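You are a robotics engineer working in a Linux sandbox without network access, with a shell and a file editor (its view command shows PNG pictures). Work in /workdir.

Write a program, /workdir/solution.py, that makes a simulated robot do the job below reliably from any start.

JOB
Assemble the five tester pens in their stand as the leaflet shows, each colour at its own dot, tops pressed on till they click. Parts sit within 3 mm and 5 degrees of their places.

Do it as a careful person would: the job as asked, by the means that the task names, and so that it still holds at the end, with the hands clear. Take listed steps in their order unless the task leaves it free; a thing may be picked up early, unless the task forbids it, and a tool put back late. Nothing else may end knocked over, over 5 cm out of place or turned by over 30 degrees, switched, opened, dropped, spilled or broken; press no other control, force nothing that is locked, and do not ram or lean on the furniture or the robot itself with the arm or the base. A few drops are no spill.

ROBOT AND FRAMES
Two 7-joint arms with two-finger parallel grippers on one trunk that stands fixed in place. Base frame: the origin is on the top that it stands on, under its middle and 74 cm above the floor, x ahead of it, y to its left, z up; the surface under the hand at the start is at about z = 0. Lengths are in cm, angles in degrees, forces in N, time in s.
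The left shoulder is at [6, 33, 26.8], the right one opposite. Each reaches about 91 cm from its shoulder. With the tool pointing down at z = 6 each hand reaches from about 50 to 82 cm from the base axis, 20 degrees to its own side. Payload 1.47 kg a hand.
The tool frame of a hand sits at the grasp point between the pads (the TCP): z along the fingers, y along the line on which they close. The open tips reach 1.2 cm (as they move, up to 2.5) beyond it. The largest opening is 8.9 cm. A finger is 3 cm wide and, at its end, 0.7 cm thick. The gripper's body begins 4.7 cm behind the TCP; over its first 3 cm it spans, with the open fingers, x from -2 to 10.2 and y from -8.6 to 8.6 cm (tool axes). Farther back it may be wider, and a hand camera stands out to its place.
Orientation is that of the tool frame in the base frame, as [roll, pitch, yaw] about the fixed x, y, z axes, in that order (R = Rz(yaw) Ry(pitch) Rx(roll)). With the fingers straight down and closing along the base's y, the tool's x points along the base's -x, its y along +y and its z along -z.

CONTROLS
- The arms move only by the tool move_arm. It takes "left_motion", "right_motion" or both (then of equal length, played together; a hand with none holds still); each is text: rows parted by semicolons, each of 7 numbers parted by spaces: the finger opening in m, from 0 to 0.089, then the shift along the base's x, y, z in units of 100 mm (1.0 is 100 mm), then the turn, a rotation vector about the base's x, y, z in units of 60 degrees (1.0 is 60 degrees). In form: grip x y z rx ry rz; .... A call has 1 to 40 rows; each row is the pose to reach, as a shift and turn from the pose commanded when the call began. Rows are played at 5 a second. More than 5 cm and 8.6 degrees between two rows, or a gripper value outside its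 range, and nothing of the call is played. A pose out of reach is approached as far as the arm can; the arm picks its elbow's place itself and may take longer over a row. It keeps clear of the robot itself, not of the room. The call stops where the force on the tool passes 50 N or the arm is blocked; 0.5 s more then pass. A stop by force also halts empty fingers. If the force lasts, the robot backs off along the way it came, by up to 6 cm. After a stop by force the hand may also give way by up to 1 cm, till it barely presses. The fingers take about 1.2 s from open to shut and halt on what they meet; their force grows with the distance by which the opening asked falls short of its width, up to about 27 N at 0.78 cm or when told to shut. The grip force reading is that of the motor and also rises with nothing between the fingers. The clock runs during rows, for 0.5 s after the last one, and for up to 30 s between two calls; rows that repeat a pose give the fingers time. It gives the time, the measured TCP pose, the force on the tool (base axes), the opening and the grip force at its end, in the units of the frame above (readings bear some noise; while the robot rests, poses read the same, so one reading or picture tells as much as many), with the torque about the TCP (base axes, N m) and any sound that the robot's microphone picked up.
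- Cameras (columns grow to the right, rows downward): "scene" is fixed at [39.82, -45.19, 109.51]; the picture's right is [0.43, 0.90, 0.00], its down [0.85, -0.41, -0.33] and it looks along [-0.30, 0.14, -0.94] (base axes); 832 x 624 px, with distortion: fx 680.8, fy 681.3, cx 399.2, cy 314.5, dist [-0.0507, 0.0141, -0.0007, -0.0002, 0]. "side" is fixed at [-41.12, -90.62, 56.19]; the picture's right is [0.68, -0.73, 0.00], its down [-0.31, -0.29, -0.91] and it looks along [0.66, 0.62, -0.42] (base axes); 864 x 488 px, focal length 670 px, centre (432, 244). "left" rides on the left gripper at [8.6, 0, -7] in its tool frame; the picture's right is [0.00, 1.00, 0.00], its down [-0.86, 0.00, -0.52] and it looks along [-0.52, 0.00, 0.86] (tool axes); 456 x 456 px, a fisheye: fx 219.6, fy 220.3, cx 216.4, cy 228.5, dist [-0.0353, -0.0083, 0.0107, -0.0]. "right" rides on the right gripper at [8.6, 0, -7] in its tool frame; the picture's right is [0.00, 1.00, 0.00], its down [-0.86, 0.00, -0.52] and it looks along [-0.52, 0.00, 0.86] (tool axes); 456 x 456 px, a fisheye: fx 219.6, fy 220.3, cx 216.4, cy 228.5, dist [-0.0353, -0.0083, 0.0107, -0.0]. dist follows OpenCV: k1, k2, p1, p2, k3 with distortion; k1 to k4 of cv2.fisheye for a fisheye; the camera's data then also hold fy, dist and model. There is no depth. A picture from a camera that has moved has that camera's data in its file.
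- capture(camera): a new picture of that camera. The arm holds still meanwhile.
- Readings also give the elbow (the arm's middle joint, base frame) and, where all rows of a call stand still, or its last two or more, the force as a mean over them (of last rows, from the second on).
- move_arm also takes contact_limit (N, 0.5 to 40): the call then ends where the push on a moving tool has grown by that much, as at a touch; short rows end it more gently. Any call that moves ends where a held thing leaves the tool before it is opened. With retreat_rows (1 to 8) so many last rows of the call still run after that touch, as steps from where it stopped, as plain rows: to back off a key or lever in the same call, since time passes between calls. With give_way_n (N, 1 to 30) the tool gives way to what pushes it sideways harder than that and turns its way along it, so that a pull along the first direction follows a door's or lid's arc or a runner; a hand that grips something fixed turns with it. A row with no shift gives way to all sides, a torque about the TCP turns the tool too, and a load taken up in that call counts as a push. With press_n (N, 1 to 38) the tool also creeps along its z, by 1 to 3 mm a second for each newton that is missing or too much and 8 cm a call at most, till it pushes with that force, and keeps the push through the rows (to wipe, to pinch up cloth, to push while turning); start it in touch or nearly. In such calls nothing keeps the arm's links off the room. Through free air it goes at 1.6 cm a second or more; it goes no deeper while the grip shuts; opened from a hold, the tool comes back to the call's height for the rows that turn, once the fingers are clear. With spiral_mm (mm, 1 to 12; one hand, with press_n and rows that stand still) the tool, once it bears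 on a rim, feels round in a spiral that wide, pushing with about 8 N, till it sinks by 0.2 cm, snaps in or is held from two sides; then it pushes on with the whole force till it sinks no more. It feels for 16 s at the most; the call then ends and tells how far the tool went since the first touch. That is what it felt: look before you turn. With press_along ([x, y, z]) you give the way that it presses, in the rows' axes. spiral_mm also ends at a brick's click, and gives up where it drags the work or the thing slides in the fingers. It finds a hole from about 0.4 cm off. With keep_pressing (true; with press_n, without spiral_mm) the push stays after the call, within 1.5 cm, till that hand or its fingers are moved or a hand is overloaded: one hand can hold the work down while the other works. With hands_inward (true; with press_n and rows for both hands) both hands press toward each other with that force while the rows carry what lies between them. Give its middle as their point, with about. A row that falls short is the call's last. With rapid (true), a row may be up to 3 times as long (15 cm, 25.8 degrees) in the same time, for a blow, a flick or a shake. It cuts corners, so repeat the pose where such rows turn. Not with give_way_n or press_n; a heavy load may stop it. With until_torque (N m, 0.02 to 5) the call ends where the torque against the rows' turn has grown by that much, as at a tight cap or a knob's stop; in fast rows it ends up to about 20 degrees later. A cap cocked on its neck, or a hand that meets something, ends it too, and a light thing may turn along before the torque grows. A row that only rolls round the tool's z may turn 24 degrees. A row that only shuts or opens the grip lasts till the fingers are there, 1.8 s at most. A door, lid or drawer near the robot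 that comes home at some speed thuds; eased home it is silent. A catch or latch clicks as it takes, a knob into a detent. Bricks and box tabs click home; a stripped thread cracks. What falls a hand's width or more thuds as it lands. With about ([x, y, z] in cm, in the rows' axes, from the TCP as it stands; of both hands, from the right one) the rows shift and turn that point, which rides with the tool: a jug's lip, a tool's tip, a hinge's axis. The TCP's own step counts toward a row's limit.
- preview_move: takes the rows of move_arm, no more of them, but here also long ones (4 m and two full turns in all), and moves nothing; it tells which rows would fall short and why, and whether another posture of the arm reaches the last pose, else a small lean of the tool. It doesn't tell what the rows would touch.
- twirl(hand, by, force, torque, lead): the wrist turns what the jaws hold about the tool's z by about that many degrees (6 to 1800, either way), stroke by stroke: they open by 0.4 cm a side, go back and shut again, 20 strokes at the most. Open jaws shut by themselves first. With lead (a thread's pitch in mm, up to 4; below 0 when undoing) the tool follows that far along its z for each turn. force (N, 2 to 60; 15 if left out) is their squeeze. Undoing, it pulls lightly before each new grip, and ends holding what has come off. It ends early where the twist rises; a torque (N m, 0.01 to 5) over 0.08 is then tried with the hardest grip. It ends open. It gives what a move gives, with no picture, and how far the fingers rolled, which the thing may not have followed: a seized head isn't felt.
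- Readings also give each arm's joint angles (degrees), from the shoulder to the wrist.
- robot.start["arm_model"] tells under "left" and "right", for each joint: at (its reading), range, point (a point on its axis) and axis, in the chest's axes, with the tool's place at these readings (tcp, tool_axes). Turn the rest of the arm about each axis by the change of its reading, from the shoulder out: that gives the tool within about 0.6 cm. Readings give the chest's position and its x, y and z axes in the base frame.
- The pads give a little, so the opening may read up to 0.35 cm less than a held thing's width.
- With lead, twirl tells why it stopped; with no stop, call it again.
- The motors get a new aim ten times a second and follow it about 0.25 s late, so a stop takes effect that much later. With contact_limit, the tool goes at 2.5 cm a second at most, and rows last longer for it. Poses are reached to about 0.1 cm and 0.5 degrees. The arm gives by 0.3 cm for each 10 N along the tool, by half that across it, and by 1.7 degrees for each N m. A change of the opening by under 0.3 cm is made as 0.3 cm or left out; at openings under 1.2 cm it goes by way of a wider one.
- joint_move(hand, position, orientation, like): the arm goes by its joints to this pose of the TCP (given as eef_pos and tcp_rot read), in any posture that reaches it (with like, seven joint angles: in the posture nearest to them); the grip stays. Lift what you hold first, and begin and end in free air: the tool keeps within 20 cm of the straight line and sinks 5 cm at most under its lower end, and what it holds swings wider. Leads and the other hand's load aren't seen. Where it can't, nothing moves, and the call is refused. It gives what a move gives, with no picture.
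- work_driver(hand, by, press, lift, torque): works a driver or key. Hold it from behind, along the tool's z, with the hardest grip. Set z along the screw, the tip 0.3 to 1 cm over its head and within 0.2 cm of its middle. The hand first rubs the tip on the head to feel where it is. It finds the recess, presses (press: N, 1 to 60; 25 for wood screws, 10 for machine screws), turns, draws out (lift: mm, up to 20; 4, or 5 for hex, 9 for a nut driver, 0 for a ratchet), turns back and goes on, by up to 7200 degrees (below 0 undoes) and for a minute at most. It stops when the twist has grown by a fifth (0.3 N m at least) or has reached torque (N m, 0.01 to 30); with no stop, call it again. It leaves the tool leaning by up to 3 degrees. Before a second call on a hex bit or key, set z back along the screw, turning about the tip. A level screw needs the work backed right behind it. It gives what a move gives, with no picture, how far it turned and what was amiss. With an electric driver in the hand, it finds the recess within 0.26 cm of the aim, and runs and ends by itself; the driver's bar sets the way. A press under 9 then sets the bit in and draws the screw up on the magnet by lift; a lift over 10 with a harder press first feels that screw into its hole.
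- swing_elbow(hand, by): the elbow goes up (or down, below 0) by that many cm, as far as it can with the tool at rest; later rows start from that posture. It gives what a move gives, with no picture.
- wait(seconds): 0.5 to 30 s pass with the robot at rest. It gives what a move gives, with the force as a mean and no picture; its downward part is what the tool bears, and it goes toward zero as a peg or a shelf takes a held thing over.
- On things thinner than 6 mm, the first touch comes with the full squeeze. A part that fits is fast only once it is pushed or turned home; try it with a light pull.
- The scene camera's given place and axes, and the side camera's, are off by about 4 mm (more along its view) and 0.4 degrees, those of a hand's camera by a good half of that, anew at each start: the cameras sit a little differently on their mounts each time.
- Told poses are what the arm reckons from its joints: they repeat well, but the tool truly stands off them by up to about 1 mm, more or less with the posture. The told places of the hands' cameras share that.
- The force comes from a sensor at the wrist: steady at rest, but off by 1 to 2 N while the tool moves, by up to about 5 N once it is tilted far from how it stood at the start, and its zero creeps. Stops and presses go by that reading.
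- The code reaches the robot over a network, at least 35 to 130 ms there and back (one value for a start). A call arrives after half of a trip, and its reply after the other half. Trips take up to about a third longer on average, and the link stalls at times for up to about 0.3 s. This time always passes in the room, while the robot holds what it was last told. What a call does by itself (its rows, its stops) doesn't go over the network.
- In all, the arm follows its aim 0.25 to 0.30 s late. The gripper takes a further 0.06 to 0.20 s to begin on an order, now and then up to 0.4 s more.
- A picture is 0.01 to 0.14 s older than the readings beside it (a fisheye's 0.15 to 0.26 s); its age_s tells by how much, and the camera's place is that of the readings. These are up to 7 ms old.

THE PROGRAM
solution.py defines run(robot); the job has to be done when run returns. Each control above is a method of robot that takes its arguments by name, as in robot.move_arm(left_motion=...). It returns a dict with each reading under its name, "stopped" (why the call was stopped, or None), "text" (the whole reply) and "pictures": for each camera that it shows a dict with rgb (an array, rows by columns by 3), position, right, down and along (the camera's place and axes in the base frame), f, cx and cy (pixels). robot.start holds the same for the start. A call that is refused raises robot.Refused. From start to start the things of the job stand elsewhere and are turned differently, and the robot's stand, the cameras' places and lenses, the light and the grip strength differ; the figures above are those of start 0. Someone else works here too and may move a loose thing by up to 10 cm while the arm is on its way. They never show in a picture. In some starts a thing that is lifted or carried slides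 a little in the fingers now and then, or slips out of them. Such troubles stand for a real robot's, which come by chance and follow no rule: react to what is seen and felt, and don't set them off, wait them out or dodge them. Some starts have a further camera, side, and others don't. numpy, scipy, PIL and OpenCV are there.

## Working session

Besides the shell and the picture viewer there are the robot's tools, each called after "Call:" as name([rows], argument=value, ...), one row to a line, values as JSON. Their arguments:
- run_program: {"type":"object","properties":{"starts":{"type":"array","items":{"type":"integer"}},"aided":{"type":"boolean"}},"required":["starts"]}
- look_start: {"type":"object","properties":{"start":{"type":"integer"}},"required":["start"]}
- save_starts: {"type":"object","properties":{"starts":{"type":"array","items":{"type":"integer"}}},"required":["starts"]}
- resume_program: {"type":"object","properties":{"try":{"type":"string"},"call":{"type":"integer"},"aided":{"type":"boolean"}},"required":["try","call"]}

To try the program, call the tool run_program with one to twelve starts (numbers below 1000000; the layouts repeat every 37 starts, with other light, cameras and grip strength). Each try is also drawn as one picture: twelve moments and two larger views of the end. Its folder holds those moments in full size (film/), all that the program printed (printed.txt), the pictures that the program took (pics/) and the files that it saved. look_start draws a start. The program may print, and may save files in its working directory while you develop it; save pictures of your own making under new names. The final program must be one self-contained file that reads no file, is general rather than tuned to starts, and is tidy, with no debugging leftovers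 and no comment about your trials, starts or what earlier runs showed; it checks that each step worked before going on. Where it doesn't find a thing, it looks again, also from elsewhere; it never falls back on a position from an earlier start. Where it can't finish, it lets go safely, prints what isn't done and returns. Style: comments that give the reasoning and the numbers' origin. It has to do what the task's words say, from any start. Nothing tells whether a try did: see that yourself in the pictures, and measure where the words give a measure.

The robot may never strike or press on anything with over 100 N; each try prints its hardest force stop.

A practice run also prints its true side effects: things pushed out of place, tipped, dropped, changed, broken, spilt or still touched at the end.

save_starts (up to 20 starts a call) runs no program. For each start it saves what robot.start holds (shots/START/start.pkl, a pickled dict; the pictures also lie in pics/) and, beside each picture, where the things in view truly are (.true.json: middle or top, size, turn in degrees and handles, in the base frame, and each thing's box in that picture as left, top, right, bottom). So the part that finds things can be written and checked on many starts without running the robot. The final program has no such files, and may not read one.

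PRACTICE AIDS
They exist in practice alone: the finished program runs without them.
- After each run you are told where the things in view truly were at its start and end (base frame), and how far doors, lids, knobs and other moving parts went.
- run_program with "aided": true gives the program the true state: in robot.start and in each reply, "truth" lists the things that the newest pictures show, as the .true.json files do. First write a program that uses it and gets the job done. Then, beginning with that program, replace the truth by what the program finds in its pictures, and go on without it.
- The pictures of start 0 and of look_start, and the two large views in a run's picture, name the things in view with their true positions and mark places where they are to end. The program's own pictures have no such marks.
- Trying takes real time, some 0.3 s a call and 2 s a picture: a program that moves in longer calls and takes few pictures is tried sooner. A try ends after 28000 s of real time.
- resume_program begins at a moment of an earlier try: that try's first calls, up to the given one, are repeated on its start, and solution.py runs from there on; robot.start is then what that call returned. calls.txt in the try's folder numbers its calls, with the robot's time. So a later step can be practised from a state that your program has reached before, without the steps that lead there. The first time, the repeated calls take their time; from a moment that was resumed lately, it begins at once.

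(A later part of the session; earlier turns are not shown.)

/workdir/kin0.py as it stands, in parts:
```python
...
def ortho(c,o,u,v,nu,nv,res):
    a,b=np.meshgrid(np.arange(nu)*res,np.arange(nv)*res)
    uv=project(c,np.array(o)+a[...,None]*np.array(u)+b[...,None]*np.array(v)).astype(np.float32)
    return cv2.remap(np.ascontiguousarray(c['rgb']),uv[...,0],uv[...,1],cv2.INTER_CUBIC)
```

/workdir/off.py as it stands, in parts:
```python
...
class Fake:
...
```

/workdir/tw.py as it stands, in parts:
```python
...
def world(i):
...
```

```bash
cd /workdir && cat dbg.py aid.py job0.py exp_collect.py exp.py
```

```text
import pickle,time
np.set_printoptions(precision=2,suppress=True,linewidth=170)
class Spy:
    def __init__(s,r,verbose=True): s.r=r; s.start=r.start; s.Refused=r.Refused; s.log=[]; s.v=verbose; s.n=0
    def __getattr__(s,name):
        def f(**k):
            t=time.time(); s.n+=1
            try: L=getattr(s.r,name)(**k)
            except s.r.Refused as e:
                print('  #%d'%s.n,name,'REFUSED',e,np.array(k.get('like',[])));raise
            if name=='capture': s.log.append(L)
            if s.v and name in('move_arm','joint_move','wait'):
                h=k.get('hand') or ('left' if 'left_motion' in k else 'right')
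                ex=[l for l in L['text'].split('\n') if not l.startswith(('left','right','chest','time'))]
                o={a:b for a,b in k.items() if a not in('left_motion','right_motion','hand','position','orientation','like')}
                print('  #%d'%s.n,name[:4],h[0],L[h+'_eef_pos'],L[h+'_tcp_rot'],'F',L[h+'_force'],'w',L[h+'_width'],'q',np.round(L[h+'_joint angles']).astype(int).tolist(),('dq %.0f'%np.abs(np.array(k['like'])-L[h+'_joint angles']).max()) if 'like' in k else '',o or '',[e[:150] for e in ex] or '')
            return L
        return f
    def tr(s,*names):
        t=s.r.capture(camera='scene').get('truth',[]); s.n+=1
        for x in t:
            if any(n in x['name'] for n in names): print('   T',x['name'],x['centre'],x['yaw'],x['tilt'],x['foot_top_z'])
    def dump(s): pickle.dump(s.log,open('log.pkl','wb'))
DOWN=tool_axes([0,0,-1],[-1,0,0])
def mk(robot):
    rd=dict(robot.start);L=Hand(robot,'left',rd);R=Hand(robot,'right',rd);L.other=R;R.other=L;return L,R
def goto(h,p,R,solids):
    q,c=h.postures(np.array(p,float)[None,None],R[None],h.shape(),solids,seeds=60);q=q[0];c=c[0]+np.linalg.norm(q-h.q,axis=1)/150
    if not np.isfinite(c.min()): raise Trouble('no posture')
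    h.travel(q[np.argmin(c)],solids)
class Surroundings:
    def __init__(self, free): self.free=free
    def distance(self, points):
        out=np.min([s.distance(points) for s in self.free],0)
        return np.maximum(points[...,2]-27,(points[...,2]-2*out)/np.sqrt(5))
class Kit:
    def __init__(s,t):
        t={v['name']:v for v in t}
        bl=[v for k,v in t.items() if 'pen barrel' in k]
        off={'blue':34.5,'orange':30.3,'red':26.1,'black':21.9,'green':17.7}
        Sx=np.median([v['centre'][0] for v in bl])-1.1;Sy=np.median([v['centre'][1]-off[v['name'].split()[0]] for v in bl])
        s.S=np.array([Sx,Sy,0]);I=np.eye(3)
        s.floors=[Box([0,0,-5.3],I,[400,400,10]),Box([Sx+1,Sy,0.15],I,[17.2,75,0.9])]
        s.fixtures=[Box([Sx,Sy,3.4],I,[7,23,5]),Box([Sx+4.7,Sy-26,3.15],I,[3.6,21,4.5]),Box([Sx-3.2,Sy-26,1.7],I,[3.5,20.8,1.6]),
          Box([Sx+1.1-3.2,Sy+26.1,1.6],I,[1.2,21,1.7]),Box([Sx+1.1+3.2,Sy+26.1,1.6],I,[1.2,21,1.7])]
        s.around=[Surroundings([Box([Sx+10.5-50,Sy,0],I,[100,99,400]),Rod([6,33,-200],[6,33,200],16),Rod([6,-33,-200],[6,-33,200],16)]),Box([Sx+37+50,0,0],I,[100,400,400])]
        s.holes={c:np.array([Sx+.75,Sy+8.4-4.2*i,5.9]) for i,c in enumerate(COLOURS)}
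        s.bay=np.array([Sx+1.1,Sy+26.1,0.9])
def truth_parts(t):
    parts={}
    for v in t:
        k=v['name'];w=k.split();c=np.array(v['centre'])
        if 'pen barrel' in k: parts['barrel',w[0]]=Part('barrel',w[0],c-5.9*(UP if v['tilt']<20 else heading(v['yaw']+90)),UP if v['tilt']<20 else heading(v['yaw']+90))
        elif 'refill' in k: parts['refill',w[1]]=Part('refill',w[1],c-[0,0,5.25],[0,0,1])
        elif 'pen top' in k:
            a=UP if v['tilt']<20 else heading(v['yaw']+90)
            if v['tilt']>=20: c[2]=1.55 if c[2]>1.2 else .65
            parts['top',w[0]]=Part('top',w[0],c-1.8*a,a)
    return parts
HOVER=8.0
RIM={'barrel':0,'refill':7.4,'top':7.4}
DEPTH={'barrel':1.8,'refill':8.6,'top':0.8}
class Job:
    def __init__(self, robot):
        self.robot=robot
        self.hands=mk(robot)
        t=robot.start['truth']
        self.kit=Kit(t) if 'SAVED' not in globals() else Kit(SAVED);self.parts=truth_parts(t)
    def solids(self,*but):
        return self.kit.floors+self.kit.fixtures+[s for k,p in self.parts.items() if k not in but for s in p.solids()]
    def everything(self,*but): return self.solids(*but)+self.kit.around
    def reachable(self,hand,holds,rise,solids):
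        """(hold, posture, cost) for each posture that takes the hand from above down to a hold"""
        if not holds: return []
        stations=np.array([[h.position+rise*UP,h.position] for h in holds])
        q,cost=hand.postures(stations,np.array([h.R for h in holds]),PALM_BALLS,solids,Hand.REST,8)
        return [(holds[i],q[i,j],cost[i,j]+holds[i].cost) for i,j in zip(*np.nonzero(np.isfinite(cost)))]
    def plan(self,key,holds,ends,end_rise):
        solids=self.everything(key)
        holds=clear_holds(holds,solids)
        best=(np.inf,)
        kinds={}
        for h in holds: kinds.setdefault(h.kind,[]).append(h)
        for hand in sorted(self.hands,key=lambda h:h.parked):
            change=1.5*(not hand.other.parked)
            for group in kinds.values():
                if group[0].cost+change>=best[0]: continue
                starts=self.reachable(hand,group[:24],HOVER,solids)
                if not starts or min(s[2] for s in starts)+change>=best[0]: continue
                goals=self.reachable(hand,clear_holds(ends(group[0]),self.everything(key,('barrel',key[1]),('refill',key[1]))),end_rise,solids)
                if not goals: continue
                a,b=np.array([s[1] for s in starts]),np.array([g[1] for g in goals])
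                total=np.array([s[2] for s in starts])[:,None]+[g[2] for g in goals]+np.linalg.norm(a[:,None]-b,axis=-1)/150+np.linalg.norm(a-hand.q,axis=1)[:,None]/300+change
                i,j=np.unravel_index(total.argmin(),total.shape)
                if total[i,j]<best[0]: best=(total[i,j],hand,starts[i][0],a[i])
        if len(best)==1: return None
        print('plan',key,best[1].side,best[2].kind,'cost %.1f'%best[0])
        return best[1:]
    def go(self,hand,q):
        if not hand.other.parked: hand.other.travel(Hand.REST,self.everything())
        hand.travel(q,self.everything())
    def take(self,key,hand,hold,q):
        hand.set_opening(hold.opening);self.go(hand,q)
        now=truth_parts(self.snap(hand,'hover %s %s'%key)['truth']).get(key)
        if now is not None and np.linalg.norm(now.centre-self.parts[key].centre)>0.3: print('MOVED',key,now.centre,self.parts[key].centre)
        hand.reach(hold.position+2*UP,hold.R)
        hand.aim(np.zeros(3),hold.position+2*UP)
        r=hand.shift(hold.position-hand.position,step=0.5,contact_limit=4)
        hand.set_opening(max(hold.width-0.9,0))
        held=self.parts.pop(key).in_tool(hand.position,hand.R)
        held.tip[1]=0;held.axis[1]=0
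        hand.load=held.balls()
        hand.shift(HOVER*UP)
        return held
    def diag(self,hand,key,held,what):
        t=self.snap(hand,what+' %s %s'%key)['truth']
        for v in t:
            if key[1] in v['name'] and key[0] in v['name']:
                e=(np.array(v['centre'])-hand.position)@hand.R-held.centre
                print('   D',what,key,'off',e,'tilt',v['tilt'],'w',hand.width,'SLID' if np.linalg.norm(e)>0.3 else '')
    def fit(self,key):
        kind,colour=key
        rim=self.kit.holes[colour]+RIM[kind]*UP;end=rim-DEPTH[kind]*UP;rise=5+DEPTH[kind]
        plan=self.plan(key,square_holds(self.parts[key]),lambda h:standing_holds(h.part,end,h.width),rise)
        if plan is None: print('NO PLAN',key);return
        hand,hold,q=plan
        held=self.take(key,hand,hold,q);self.diag(hand,key,held,'lifted')
        goals=self.reachable(hand,clear_holds(standing_holds(held,end,hold.width),self.everything(('barrel',colour),('refill',colour))),rise,self.everything())
        goal,q,_=min(goals,key=lambda g:g[2]+np.linalg.norm(g[1]-hand.q)/150)
        self.go(hand,q)
        hand.reach(goal.position+(DEPTH[kind]+0.6)*UP,goal.R);hand.aim(held.tip,rim+0.6*UP);self.diag(hand,key,held,'over')
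        if kind=='barrel':
            hand.shift(-(DEPTH[kind]+0.6)*UP,step=0.4,contact_limit=3)
            self.robot.v=False
            hand.opening=1.55;hand.shift(np.zeros(3),rest=5)
        else:
            hand.shift(-(DEPTH[kind]+0.6)*UP,step=0.4 if kind=='refill' else 0.1,contact_limit=2.5)
        if kind=='top':
            for n in(15,19):
                r=hand.shift(np.zeros(3),rest=8,press_n=n,press_along=[0,0,-1])
                if 'snap' in r['text']: break
            hand.shift(0.3*UP)
        self.robot.v=False
        hand.set_opening(hold.width+0.8);hand.load=np.zeros((0,4))
        hand.shift(7*UP)
        self.parts[key]=held.placed(end if kind=='top' else self.kit.holes[colour]-4.4*UP,UP)
        self.tell(hand,colour)
    def tell(self,hand,colour):
        t=self.snap(hand,'after')['truth']
        print('   T',[(v['name'].replace(colour,'').replace('pen','').strip(),v['centre'],v['tilt']) for v in t if colour in v['name'] and v['centre'][2]>5 and abs(v['centre'][0]-self.kit.S[0])<2.5])
    def snap(self,hand,tag):
        self.robot.wait(seconds=0.5)
        L=self.robot.capture(camera=hand.side);L.update(tag=tag,side=hand.side,position=hand.position,R=hand.R,width=hand.width);return L
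    def look_at(self,hand,target,distance,direction,unlike=(),tag=''):
        own=tool_axes([-0.3,0,0.95],[1,0,0])
        R=np.array([tool_axes(direction,heading(a)+1e-3*UP)@own.T for a in range(0,360,15)])
        p=target-distance*unit(direction)-R@CAMERA_PLACE
        solids=self.everything()
        q,cost=hand.postures(p[:,None],R,hand.shape()+[0,0,0,1.5],solids,Hand.REST,8)
        cost=cost+np.linalg.norm(q-hand.q,axis=-1)/150-np.array([min([90]+[angle_between(r,u) for u in unlike])/30 for r in R])[:,None]
        if not np.isfinite(cost.min()): print('no view',tag);return
        self.go(hand,q[np.unravel_index(cost.argmin(),cost.shape)])
        return self.snap(hand,tag)
    def straighten(self,hand,colour):
        key=('barrel',colour);part=self.parts[key];solids=self.everything(key)
        holds=clear_holds([h for h in square_holds(part) if h.kind[0]==90 and h.kind[2]==1],solids)
        for h in holds: h.opening=2.8
        last=None
        for k in range(2):
            c=[g for g in self.reachable(hand,[h for h in holds if last is None or abs(h.R[:,1]@last)<0.1],5,solids)]
            if not c: print('no straighten');return
            hold,q,_=min(c,key=lambda g:g[2]+np.linalg.norm(g[1]-hand.q)/60);last=hold.R[:,1]
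            hand.set_opening(2.8);self.go(hand,q);hand.reach(hold.position+UP,hold.R);hand.aim(np.zeros(3),hold.position+UP)
            hand.set_opening(1.3);hand.set_opening(2.8);hand.shift(4*UP)
        self.tell(hand,colour)
Hand.parked=property(lambda s:np.abs(s.q-Hand.REST).max()<12)
def run(robot):
    r=Spy(robot,False);job=Job(r);L,Rh=job.hands;S=job.kit.S;A=np.array
    try:
        for h in job.hands:
            if h.position[2]<33: h.shift((33-h.position[2])*UP)
        for h in (Rh,L):
            if h is Rh:
                job.look_at(h,A([28,-12,0]),46,-UP,tag='over');job.look_at(h,A([28,6,0]),46,-UP,tag='over')
            seen=[]
            for d in([0,0,-1],[0,.6,-1],[0,-.6,-1],[0,0,-1]):
                v=job.look_at(h,S+[0,0,5.9],21,d,seen,'stand')
                if v: seen.append(v['R'])
            for u in((-20,-34) if h is Rh else (20,32)):
                job.look_at(h,S+[0,u,0.9],28,-UP,tag='bay')
        for kind in('barrel','refill'):
            for c in COLOURS: job.fit((kind,c))
            if kind=='barrel':
                job.look_at(L,S+[0,0,5.9],25,-UP,tag='barrels');job.look_at(L,S+[0,0,9],22,[-1,0,-1],tag='barrels')
                for c in COLOURS: job.straighten(L,c)
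        for u in(-18,-28,-38): job.look_at(Rh,S+[0.7,u,0.9],22,-UP,tag='tops')
        job.look_at(Rh,S+[-6,-26,0.9],22,[0.2,0,-1],tag='tops')
    except Trouble as e: print('TROUBLE',e)
    r.dump()
def run(robot):
    r=Spy(robot,True);job=Job(r);L,Rh=job.hands;S=job.kit.S;A=np.array
    print(L.q,L.position)
    try:
        for h in job.hands:
            if h.position[2]<33: h.shift((33-h.position[2])*UP)
        print(L.route(Hand.REST,job.everything()));L.random=np.random.default_rng(0)
        L.travel(Hand.REST,job.everything())
    except Trouble as e: print('TROUBLE',e,L.readings['text'][:1500])
    r.capture(camera='side');r.capture(camera='left')
```

```bash
cd /workdir && cat tw.py truth.py off.py kin0.py t7.py; ls runs; ls shots/0 shots/0/pics
```

```text
# truth-based world for offline tests
from off import *
from truth import truth
def world(i):
    t=truth(i)
    bl=[v for k,v in t.items() if 'barrel' in k];rf=[v for k,v in t.items() if 'refill' in k]
    Sx=np.median([v['centre'][0] for v in bl])-1.1 if bl else np.median([v['centre'][0] for v in rf])-4.7
    off={'blue':34.5,'orange':30.3,'red':26.1,'black':21.9,'green':17.7}
    Sy=np.median([v['centre'][1]-off[v['name'].split()[0]] for v in bl])
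    I=np.eye(3)
    fix=dict(table=Box([0,0,-5],I,[400,400,10]),board=Box([Sx+.2,Sy,0.45],I,[15.5,75,0.9]),stand=Box([Sx,Sy,3.4],I,[7,23,5]),
      block=Box([Sx+4.7,Sy-26,3.15],I,[3.6,21,4.5]),rack=Box([Sx-3.2,Sy-26,1.7],I,[3.5,20.8,1.6]),
      rail1=Box([Sx+1.1-3.2,Sy+26.1,1.75],I,[1.2,21,1.7]),rail2=Box([Sx+1.1+3.2,Sy+26.1,1.75],I,[1.2,21,1.7]))
    parts={}
    for k,v in t.items():
        w=k.split()
        if 'barrel' in k: parts['barrel',w[0]]=Part('barrel',w[0],np.array(v['centre'])-[5.9,0,0],[1,0,0])
        elif 'refill' in k: parts['refill',w[1]]=Part('refill',w[1],np.array(v['centre'])-[0,0,5.25],[0,0,1])
        elif 'pen top' in k:
            a=UP if v['tilt']<20 else heading(v['yaw']+90)
            parts['top',w[0]]=Part('top',w[0],np.array(v['centre'])-1.8*a,a)
    return Sx,Sy,fix,parts
import json,glob
def truth(i):
    d={}
    for f in glob.glob(f'shots/{i}/pics/*.true.json'):
        for t in json.load(open(f))['things']:
            d[t['name']]=t
    return d
import pickle,time,glob,sys
for f in sorted(glob.glob('/workdir/src/*.py')): exec(compile(open(f).read(),f,'exec'))
np.set_printoptions(precision=2,suppress=True,linewidth=170)
class Fake:
    class Refused(Exception): pass
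    def __init__(s,i): s.start=pickle.load(open(f'/workdir/shots/{i}/start.pkl','rb'))
def mk(robot):
    rd=dict(robot.start);L=Hand(robot,'left',rd);R=Hand(robot,'right',rd);L.other=R;R.other=L;return L,R
import numpy as np, cv2
from scipy.spatial.transform import Rotation as Rot
class Chain:
    def __init__(s,m,chest):
        R=np.eye(3);t=np.zeros(3);P=[];A=[]
        for a,p,q in zip(m['axis'],m['point'],m['at']):
            a=np.array(a)/np.linalg.norm(a);p=np.array(p)
            P.append(R@p+t);A.append(R@a)
            r=Rot.from_rotvec(a*np.radians(-q)).as_matrix()
            t=t+R@(p-r@p);R=R@r
        s.P=np.array(P)+chest;s.A=np.array(A);s.tcp=R@m['tcp']+t+chest;s.R0=Rot.from_matrix(R@np.array(m['tool_axes']).T).as_matrix()
        s.lim=np.array(m['range'])
        s.K=np.array([[[0,-a[2],a[1]],[a[2],0,-a[0]],[-a[1],a[0],0]] for a in s.A])
    def frames(s,q):
        q=np.radians(np.atleast_2d(q));N=len(q)
        R=np.empty((N,8,3,3));t=np.zeros((N,8,3));R[:,0]=np.eye(3)
        for i in range(7):
            r=np.eye(3)+np.sin(q[:,i,None,None])*s.K[i]+(1-np.cos(q[:,i,None,None]))*(s.K[i]@s.K[i])
            R[:,i+1]=R[:,i]@r
            t[:,i+1]=t[:,i]+np.einsum('nij,nj->ni',R[:,i],s.P[i]-r@s.P[i])
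        return R,t
    def fk(s,q):
        R,t=s.frames(q);return R[:,7]@s.tcp+t[:,7],R[:,7]@s.R0
    def ik(s,p,Rt,q,iters=40):
        q=np.array(np.atleast_2d(q),float)
        for _ in range(iters):
            R,t=s.frames(q);pos=R[:,7]@s.tcp+t[:,7]
            e=np.hstack([p-pos,20*Rot.from_matrix(Rt@(R[:,7]@s.R0).transpose(0,2,1)).as_rotvec()])
            a=np.einsum('nkij,kj->nki',R[:,:7],s.A);o=np.einsum('nkij,kj->nki',R[:,:7],s.P)+t[:,:7]
            J=np.concatenate([np.cross(a,pos[:,None]-o),20*a],2)
            d=np.degrees(J@np.linalg.solve(J.transpose(0,2,1)@J+np.eye(6),e[...,None]))[...,0]
            d*=np.minimum(1,25/np.maximum(np.abs(d).max(1),1e-9))[:,None]
            q=np.clip(q+d,s.lim[:,0],s.lim[:,1])
        return q,np.linalg.norm(e,axis=1)
def project(c,P):
    P=np.asarray(P,float)
    X=(P-np.array(c['position']))@np.array([c['right'],c['down'],c['along']]).T
    fy=c.get('fy',c['f']); d=c.get('dist')
    if c.get('model')=='fisheye':
        r=np.hypot(X[...,0],X[...,1]);th=np.arctan2(r,X[...,2]);t2=th*th
        k=th*(1+t2*(d[0]+t2*(d[1]+t2*(d[2]+t2*d[3]))))/np.maximum(r,1e-9)
        x,y=X[...,0]*k,X[...,1]*k
    else:
        x,y=X[...,0]/X[...,2],X[...,1]/X[...,2]
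        if d is not None:
            r2=x*x+y*y;k=1+r2*(d[0]+r2*(d[1]+r2*d[4]))
            x,y=x*k+2*d[2]*x*y+d[3]*(r2+2*x*x),y*k+d[2]*(r2+2*y*y)+2*d[3]*x*y
    return np.stack([c['cx']+c['f']*x,c['cy']+fy*y],-1)
def ortho(c,o,u,v,nu,nv,res):
    a,b=np.meshgrid(np.arange(nu)*res,np.arange(nv)*res)
    uv=project(c,np.array(o)+a[...,None]*np.array(u)+b[...,None]*np.array(v)).astype(np.float32)
    return cv2.remap(np.ascontiguousarray(c['rgb']),uv[...,0],uv[...,1],cv2.INTER_CUBIC)
from tw import *
import sys
def outline(part):
    side=unit(np.cross(UP,part.axis))
    return np.array([part.at(s)+k*r*side for a,b,r in SHAPES[part.kind] for s in np.linspace(a,b,5) for k in(-1,1)])
def loose(part,solids):
    c=part.centre;floor=c[2]-part.radius;O=outline(part)-c
    out=[]
    for yaw in range(0,360,10):
        x=heading(yaw);y=np.cross(-UP,x)
        xi,eta=O@x,O@y;th=np.degrees(np.arccos(min(1,abs(part.axis@y))))
        for lean in(0,-12,12,-25,25,-40,40):
            R=turn(y,lean)@tool_axes(-UP,x)
            h=part.radius-0.1;t=np.tan(np.radians(abs(lean)))
            sg=1 if R[2,0]<=0 else -1   # low corner at tool x = sg*1.5
            lo,hi=-min(h/max(t,1e-6),3*np.cos(np.radians(lean))),h*t
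            for e in np.arange(lo+0.3,hi-0.29,0.15):
                # part centre sits at e from corner along sg*x
                X=sg*xi+e;ins=(X>lo+0.15)&(X<hi-0.15)
                if not ins.any():continue
                miss=(eta.max()-eta[ins].max())+(eta[ins].min()-eta.min())
                if th<50 and miss>0.12: continue
                if th>=50 and min(e-lo,hi-e)<0.5: continue
                near=(X>lo-.4)&(X<hi+.6);a,b=eta[near].min(),eta[near].max()
                op=b-a+0.7
                corner=c+y*(a+b)/2-sg*e*x;corner[2]=floor+0.1
                p=corner-R@[sg*1.5,0,finger_reach(op)]
                out.append((p,R,op,(b-a) if th<25 else 1.3,th,lean))
    p=np.array([o[0] for o in out]);R=np.array([o[1] for o in out]);op=np.array([o[2] for o in out]);w=np.array([o[3] for o in out])
    g=np.full(len(p),9.);live=np.arange(len(p))
    F=np.vstack([FINGER_POINTS,KNUCKLE_BALLS])
    for o,h,sh in((op,0,F),(w,0,F),((op+w)/2,0,F),(op,1.5,F),(op,0,None),(op,3,None)):
        if not len(live):break
        if sh is None: T=np.broadcast_to(PALM_BALLS,(len(live),)+PALM_BALLS.shape)
        else: T=np.array([both_fingers(sh,k) for k in o[live]])
        P=T[...,:3]@np.swapaxes(R[live],1,2)+p[live,None]+UP*h
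        g[live]=np.minimum(g[live],clearance(solids,P,T[...,3])-(0.4 if sh is None else 0));live=live[g[live]>0.12]
    return [out[k]+(g[k],) for k in live]
tot=0;bad=0;st=[]
for i in range(37):
    Sx,Sy,fix,parts=world(i);L,Rh=mk(Fake(i))
    pens=[Rod([Sx+.7,Sy+u,2],[Sx+.7,Sy+u,16.1],.65) for u in np.arange(-2,3)*4.2]
    tops=[p for k,p in parts.items() if k[0]=='top' and not p.upright]
    tot+=len(tops);prog=True
    while tops and prog:
        prog=False;why=[]
        for p in list(tops):
            sol=[fix[k] for k in('stand','block','rack')]+pens[:2]+[s for o in tops if o is not p for s in o.solids()]
            if p.centre[2]<1.0: sol.append(fix['board'])
            c=loose(p,sol);ok=None
            if c:
                c.sort(key=lambda o:abs(o[5])/30+max(0,.35-o[6])*6+(min(o[4]-12,90-o[4])/30 if o[4]>12 else 0));c=c[:150]
                for h in(Rh,L):
                    S=np.array([[o[0]+UP*6,o[0]] for o in c])
                    q,cost=h.postures(S,np.array([o[1] for o in c]),PALM_BALLS,[fix['table']],Hand.REST,6)
                    k=np.nonzero(np.isfinite(cost.min(1)))[0]
                    if len(k): ok=(h.side,c[k[0]]);break
            if ok: tops.remove(p);prog=True;st.append((ok[0]=='left',ok[1][4],abs(ok[1][5]),ok[1][6]))
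            else: why.append((p.colour,(p.centre-[Sx,Sy,0]).round(1),p.axis.round(2),len(c)))
    for w in (why if tops else []): print(i,Sx,Sy,*w);bad+=1
st=np.array(st);print(tot,bad,'left',st[:,0].sum(),'theta',np.histogram(st[:,1],[0,15,25,35,50,70,91])[0],'lean',np.unique(st[:,2],return_counts=True),'gap',np.histogram(st[:,3],[0,.2,.3,9])[0])
003_start1
004_start1
005_start1
006_start1
007_start1
008_start1
009_start1
010_start1
011_start1
012_start1
013_start1
014_start1
015_start1
016_start1
017_start12
018_start12
019_start12
020_start0
020_start13
020_start24
020_start28
020_start33
020_start7
021_start7
shots/0:
pics
start.pkl

shots/0/pics:
000_left.json
000_left.png
000_left.true.json
000_right.json
000_right.png
000_right.true.json
000_scene.json
000_scene.png
000_scene.true.json
000_side.json
000_side.png
000_side.true.json
```

View /workdir/start0/pics/000_scene.png

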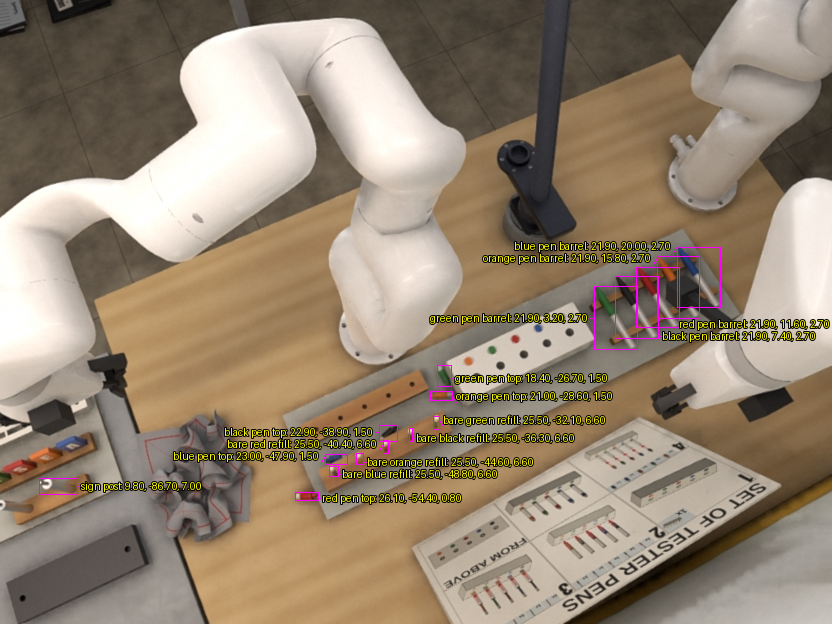

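```bash
cd /workdir && cat > t8.py <<'E'
import pickle,numpy as np,cv2
for r in ('020_start13','020_start24'):
    L=pickle.load(open(f'runs/{r}/log.pkl','rb'))
    print(r,len(L))
    print([(i,l.get('tag'),l.get('side','')[:1]) for i,l in enumerate(L)])
L=pickle.load(open(f'runs/020_start24/log.pkl','rb'))
print(L[0].keys(),L[0]['pictures'].keys(),{k:v for k,v in L[0]['pictures']['right'].items() if k!='rgb'})
ims=[l['pictures'][l['side']]['rgb'] for l in L[:6]]
cv2.imwrite('v/a.png',np.vstack([np.hstack(ims[:3]),np.hstack(ims[3:6])])[...,::-1])
E
python3 t8.py
```

```text
020_start13 56
[(0, 'over', 'r'), (1, 'over', 'r'), (2, 'stand', 'r'), (3, 'stand', 'r'), (4, 'stand', 'r'), (5, 'stand', 'r'), (6, 'bay', 'r'), (7, 'bay', 'r'), (8, 'stand', 'l'), (9, 'stand', 'l'), (10, 'stand', 'l'), (11, 'stand', 'l'), (12, 'bay', 'l'), (13, 'bay', 'l'), (14, 'hover barrel blue', 'l'), (15, 'lifted barrel blue', 'l'), (16, 'over barrel blue', 'l'), (17, 'after', 'l'), (18, 'hover barrel red', 'l'), (19, 'lifted barrel red', 'l'), (20, 'over barrel red', 'l'), (21, 'after', 'l'), (22, 'hover barrel green', 'l'), (23, 'lifted barrel green', 'l'), (24, 'over barrel green', 'l'), (25, 'after', 'l'), (26, 'hover barrel orange', 'l'), (27, 'lifted barrel orange', 'l'), (28, 'over barrel orange', 'l'), (29, 'after', 'l'), (30, 'barrels', 'l'), (31, 'barrels', 'l'), (32, 'after', 'l'), (33, 'after', 'l'), (34, 'after', 'l'), (35, 'after', 'l'), (36, 'hover refill black', 'l'), (37, 'lifted refill black', 'l'), (38, 'over refill black', 'l'), (39, 'after', 'l'), (40, 'hover refill blue', 'l'), (41, 'lifted refill blue', 'l'), (42, 'over refill blue', 'l'), (43, 'after', 'l'), (44, 'hover refill red', 'l'), (45, 'lifted refill red', 'l'), (46, 'over refill red', 'l'), (47, 'after', 'l'),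 (48, 'hover refill green', 'l'), (49, 'lifted refill green', 'l'), (50, 'over refill green', 'l'), (51, 'after', 'l'), (52, 'hover refill orange', 'l'), (53, 'lifted refill orange', 'l'), (54, 'over refill orange', 'l'), (55, 'after', 'l')]
020_start24 65
[(0, 'over', 'r'), (1, 'over', 'r'), (2, 'stand', 'r'), (3, 'stand', 'r'), (4, 'stand', 'r'), (5, 'stand', 'r'), (6, 'bay', 'r'), (7, 'bay', 'r'), (8, 'stand', 'l'), (9, 'stand', 'l'), (10, 'stand', 'l'), (11, 'stand', 'l'), (12, 'bay', 'l'), (13, 'bay', 'l'), (14, 'hover barrel black', 'l'), (15, 'lifted barrel black', 'l'), (16, 'over barrel black', 'l'), (17, 'after', 'l'), (18, 'hover barrel blue', 'l'), (19, 'lifted barrel blue', 'l'), (20, 'over barrel blue', 'l'), (21, 'after', 'l'), (22, 'hover barrel red', 'l'), (23, 'lifted barrel red', 'l'), (24, 'over barrel red', 'l'), (25, 'after', 'l'), (26, 'hover barrel green', 'l'), (27, 'lifted barrel green', 'l'), (28, 'over barrel green', 'l'), (29, 'after', 'l'), (30, 'hover barrel orange', 'l'), (31, 'lifted barrel orange', 'l'), (32, 'over barrel orange', 'l'), (33, 'after', 'l'), (34, 'barrels', 'l'), (35, 'barrels', 'l'), (36, 'after', 'l'), (37, 'after', 'l'), (38, 'after', 'l'), (39, 'after', 'l'), (40, 'after', 'l'), (41, 'hover refill black', 'l'), (42, 'lifted refill black', 'l'), (43, 'over refill black', 'l'), (44, 'after', 'l'), (45, 'hover refill blue', 'l'), (46, 'lifted refill blue', 'l'), (47, 'over refill blue', 'l'), (48, 'after', 'l'), (49, 'hover refill red', 'l'), (50, 'lifted refill red', 'l'), (51, 'over refill red', 'l'), (52, 'after', 'l'), (53, 'hover refill green', 'l'), (54, 'lifted refill green', 'l'), (55, 'over refill green', 'l'), (56, 'after', 'l'), (57, 'hover refill orange', 'l'), (58, 'lifted refill orange', 'l'), (59, 'over refill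 orange', 'l'), (60, 'after', 'l'), (61, 'tops', 'r'), (62, 'tops', 'r'), (63, 'tops', 'r'), (64, 'tops', 'r')]
dict_keys(['stopped', 'text', 'taken', 'truth', 'pictures', 'tag', 'side', 'position', 'R', 'width']) dict_keys(['right']) {'position': array([ 28.05, -11.9 ,  46.05]), 'right': array([ 0.2586,  0.966 , -0.0013]), 'down': array([ 0.9394, -0.2511,  0.2335]), 'along': array([ 0.2252, -0.0615, -0.9724]), 'f': 219.6, 'cx': 216.4, 'cy': 228.5, 'fy': 220.3, 'dist': array([-0.0353, -0.0083,  0.0107, -0.    ]), 'model': 'fisheye', 'age_s': 0.197}
```

View /workdir/v/a.png

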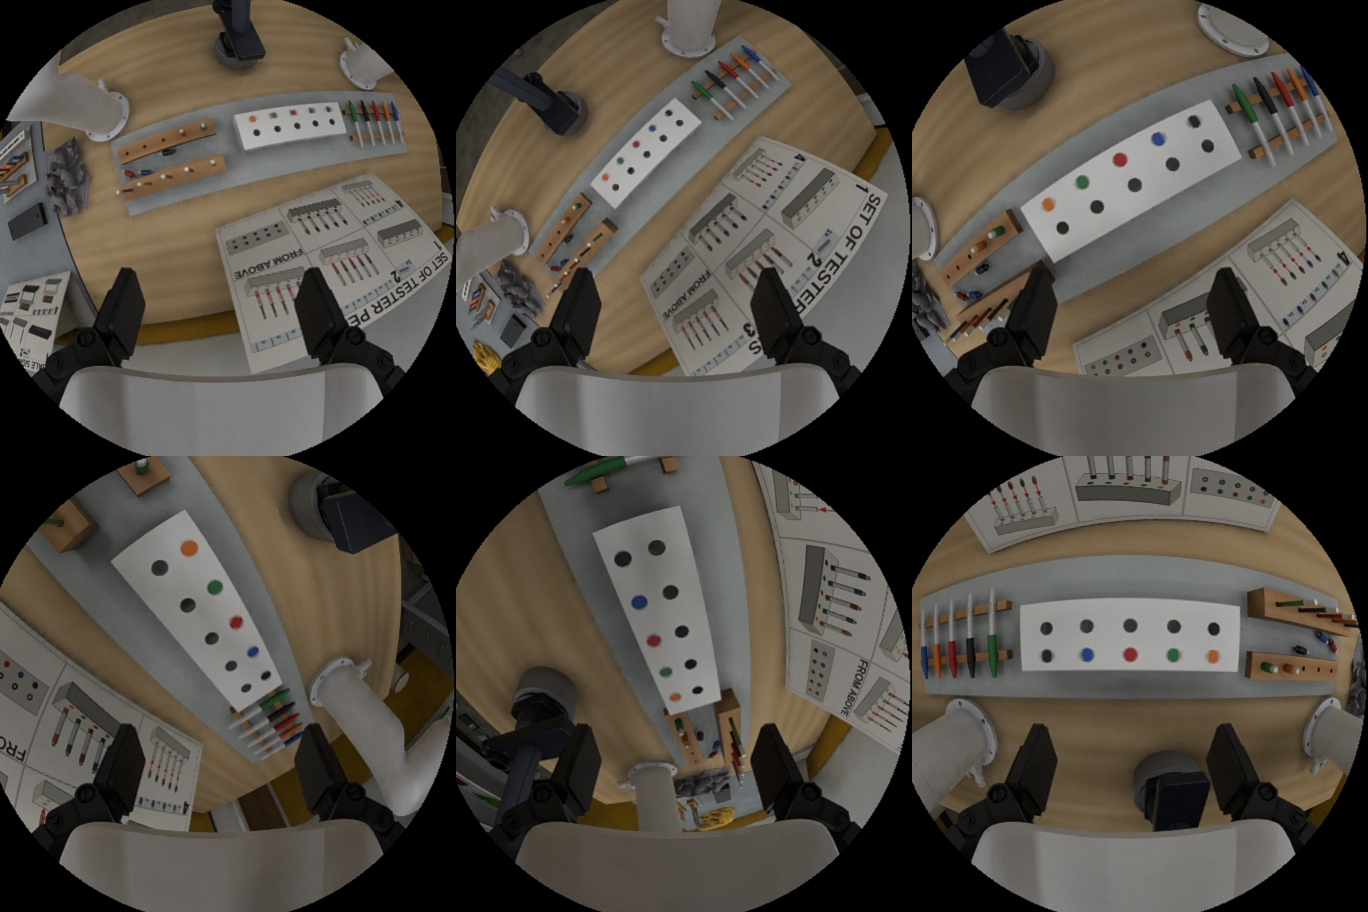

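```bash
cd /workdir && cat > t8.py <<'E'
from tw import *
for i in range(37):
    s=Fake(i).start;Sx,Sy,_,_=world(i)
    print(i,'%.1f %.1f'%(Sx,Sy),'L',np.round(s['left_eef_pos']).astype(int),np.round(s['left_joint angles']).astype(int),'R',np.round(s['right_eef_pos']).astype(int),np.round(s['right_joint angles']).astype(int)[:4],'side' in s['pictures'])
E
python3 t8.py; for r in 0 7 13 28 33; do grep -h TROUBLE runs/020_start$r/printed.txt; done
```

```text
0 20.8 -14.5 L [39 -7 34] [  48    7    2   90    0   83 -129] R [  7 -73  27] [-87 -15  -1 125] True
1 30.8 -4.5 L [46  2 33] [  31    6    7   93   -1   81 -142] R [ 42 -47  28] [-65 -24  37 127] True
2 20.8 5.5 L [38  9 36] [  48  -15  -10  111   -2   84 -141] R [ 39 -25  31] [ 74 -42 -44 128] True
3 30.8 -14.5 L [39 -5 30] [  44    5    6   99    0   76 -130] R [ 19 -71  28] [-70 -15  -2 124] True
4 30.8 5.5 L [37 13 35] [  54  -23  -17  119   -7   83 -141] R [ 40 -23  27] [ 76 -39 -47 132] True
5 25.8 -14.5 L [39 -4 28] [  44    4    5  103    0   73 -131] R [  7 -73  37] [-88 -15  -1 109] True
6 30.8 5.5 L [38  9 29] [  48  -15  -10  122   -3   73 -141] R [ 34 -19  37] [ 63 -36 -25 122] True
7 20.8 -9.5 L [38 -7 31] [  47    8    5   94   -1   78 -128] R [  7 -73  34] [-87 -15  -1 114] True
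8 20.8 -4.5 L [46 -8 28] [  49   19   -3   84    1   77 -134] R [  7 -73  33] [-83 -15  -5 116] True
9 20.8 -14.5 L [39 -4 29] [  44    4    5  103    0   74 -131] R [  7 -73  35] [-88 -15  -1 113] True
10 20.8 5.5 L [45  9 27] [  27   -4    4  114    0   70 -149] R [ 32 -22  36] [ 61 -43 -24 127] True
11 25.8 -19.5 L [39 -4 30] [  44    4    5  100    0   76 -131] R [  7 -73  34] [-88 -15  -1 115] True
12 25.8 -9.5 L [46 -1 28] [  34   10    7   96   -1   74 -138] R [ 19 -71  36] [-68 -15  -3 111] True
13 30.8 5.5 L [38  7 34] [  46  -12   -7  111   -2   81 -140] R [ 35 -17  33] [ 62 -32 -25 126] True
14 30.8 5.5 L [38 11 34] [  39  -18   -3  117   -1   82 -144] R [ 40 -23  33] [ 77 -36 -44 122] True
15 25.8 -19.5 L [46 -8 27] [  49   18   -3   86    1   75 -135] R [  7 -73  28] [-88 -15  -1 124] True
16 20.8 5.5 L [38  8 34] [  40  -13   -2  113    0   80 -142] R [ 37 -28  37] [ 75 -48 -39 120] True
17 20.8 -14.5 L [46 -1 32] [  33   10    8   90   -1   80 -139] R [  7 -73  29] [-80 -15  -8 122] True
18 25.8 -14.5 L [39 -6 29] [  40    6   11  100   -1   75 -129] R [  7 -73  33] [-88 -15  -1 116] True
19 20.8 -9.5 L [46 -1 34] [  26   10   17   87   -3   83 -138] R [  7 -73  36] [-86 -15  -2 110] True
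20 25.8 -14.5 L [46  0 31] [  25    9   16   94   -2   78 -139] R [  7 -73  32] [-87 -15  -2 118] True
21 20.8 -4.5 L [32 -3 37] [  81   -8  -25  100   -3   87 -123] R [  7 -73  28] [-88 -15  -1 124] True
22 30.8 5.5 L [38  8 30] [  47  -14   -8  119   -2   74 -140] R [ 40 -24  29] [ 76 -40 -45 129] True
23 20.8 5.5 L [38  9 29] [  37  -14    0  122    0   72 -143] R [ 37 -28  32] [ 71 -49 -40 129] True
24 20.8 5.5 L [38 11 34] [  50  -18  -12  116   -4   81 -141] R [ 38 -26  30] [ 73 -45 -43 130] True
25 20.8 -19.5 L [39 -4 31] [  44    3    4  100    0   76 -132] R [  7 -73  28] [-85 -15  -3 125] True
26 25.8 -14.5 L [39 -4 33] [  44    4    5   97    0   80 -131] R [  7 -73  30] [-80 -15  -8 120] True
27 25.8 -19.5 L [39 -6 34] [  48    6    2   91    0   83 -130] R [  7 -73  28] [-88 -15  -1 124] True
28 20.8 -4.5 L [39 -6 33] [  46    6    4   93    0   81 -130] R [ 33 -47  36] [-50 -36  15 126] True
29 30.8 5.5 L [37 12 36] [  52  -20  -14  114   -5   86 -141] R [ 44 -22  35] [ 97 -41 -56 111] True
30 25.8 -14.5 L [32 -3 37] [  42   -6   12  100    1   87 -127] R [  7 -73  32] [-80 -16  -8 118] True
31 20.8 5.5 L [38 11 33] [  50  -18  -13  119   -4   79 -141] R [ 40 -30  37] [ 79 -46 -46 114] True
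32 20.8 5.5 L [38 11 31] [  40  -18   -5  123   -2   76 -144] R [ 40 -24  34] [ 77 -38 -43 121] True
33 20.8 -19.5 L [39 -4 34] [  36    3   13   96   -1   81 -131] R [  7 -73  36] [-87 -15  -1 111] True
34 20.8 -14.5 L [49 -3 30] [  30   16   11   84   -3   80 -138] R [  7 -73  33] [-86 -15  -2 116] True
35 20.8 5.5 L [45 12 29] [  52   -8  -22  115   -3   72 -149] R [ 34 -19  34] [ 62 -36 -25 127] True
36 25.8 -14.5 L [38 -7 33] [  46    8    5   92   -1   81 -128] R [  7 -73  35] [-87 -15  -1 112] True
TROUBLE the left arm did not arrive
TROUBLE the left arm did not arrive
TROUBLE the left arm did not arrive
TROUBLE the left arm did not arrive
TROUBLE the left arm did not arrive
```

```bash
cd /workdir && cat > t8.py <<'E'
import pickle,numpy as np,cv2,glob,json
from kin0 import project,ortho
for r in sorted(glob.glob('runs/*/log.pkl')):
    L=pickle.load(open(r,'rb'));print(r,len(L),sorted(set((l.get('tag') or '-').split()[0] for l in L)))
L=pickle.load(open(f'runs/020_start24/log.pkl','rb'))
print([ (t['name']) for t in L[1]['truth']]);print(L[1]['truth'][0])
ims=[]
for i in (2,5,8,11):
    c=L[i]['pictures'][L[i]['side']]
    ims.append(ortho(c,[20.8-5,5.5-14,5.9],[0,1,0],[1,0,0],560,200,0.05))
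    print(np.median(ims[-1][150:160,100:400].reshape(-1,3),0),np.median(ims[-1][190:200,100:400].reshape(-1,3),0))
cv2.imwrite('v/a.png',np.vstack([np.hstack(ims[:2]),np.hstack(ims[2:])])[...,::-1])
E
python3 t8.py
```

```text
runs/004_start1/log.pkl 14 ['-']
runs/005_start1/log.pkl 11 ['-']
runs/007_start1/log.pkl 10 ['-']
runs/012_start1/log.pkl 10 ['-']
runs/013_start1/log.pkl 0 []
runs/014_start1/log.pkl 0 []
runs/015_start1/log.pkl 0 []
runs/017_start12/log.pkl 20 ['-']
runs/018_start12/log.pkl 2 ['-']
runs/019_start12/log.pkl 1 ['-']
runs/020_start0/log.pkl 0 []
runs/020_start13/log.pkl 56 ['after', 'barrels', 'bay', 'hover', 'lifted', 'over', 'stand']
runs/020_start24/log.pkl 65 ['after', 'barrels', 'bay', 'hover', 'lifted', 'over', 'stand', 'tops']
runs/020_start28/log.pkl 0 []
runs/020_start33/log.pkl 0 []
runs/020_start7/log.pkl 0 []
['black pen barrel', 'bare black refill', 'blue pen barrel', 'bare blue refill', 'red pen barrel', 'bare red refill', 'green pen barrel', 'bare green refill', 'orange pen barrel', 'bare orange refill', 'black pen top', 'blue pen top', 'red pen top', 'green pen top', 'orange pen top', 'tester pen leaflet']
{'name': 'black pen barrel', 'centre': [21.9, 27.4, 2.7], 'size': [1.2, 1.2, 11.8], 'yaw': -90.0, 'tilt': 90, 'foot_top_z': [1.9, 3.5]}
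[161. 160. 158.] [ 99.5 102.  100. ]
[162. 162. 160.] [110. 114. 112.]
[178. 189. 197.] [114. 125. 131.]
[183. 195. 204.] [126. 139. 145.]
```

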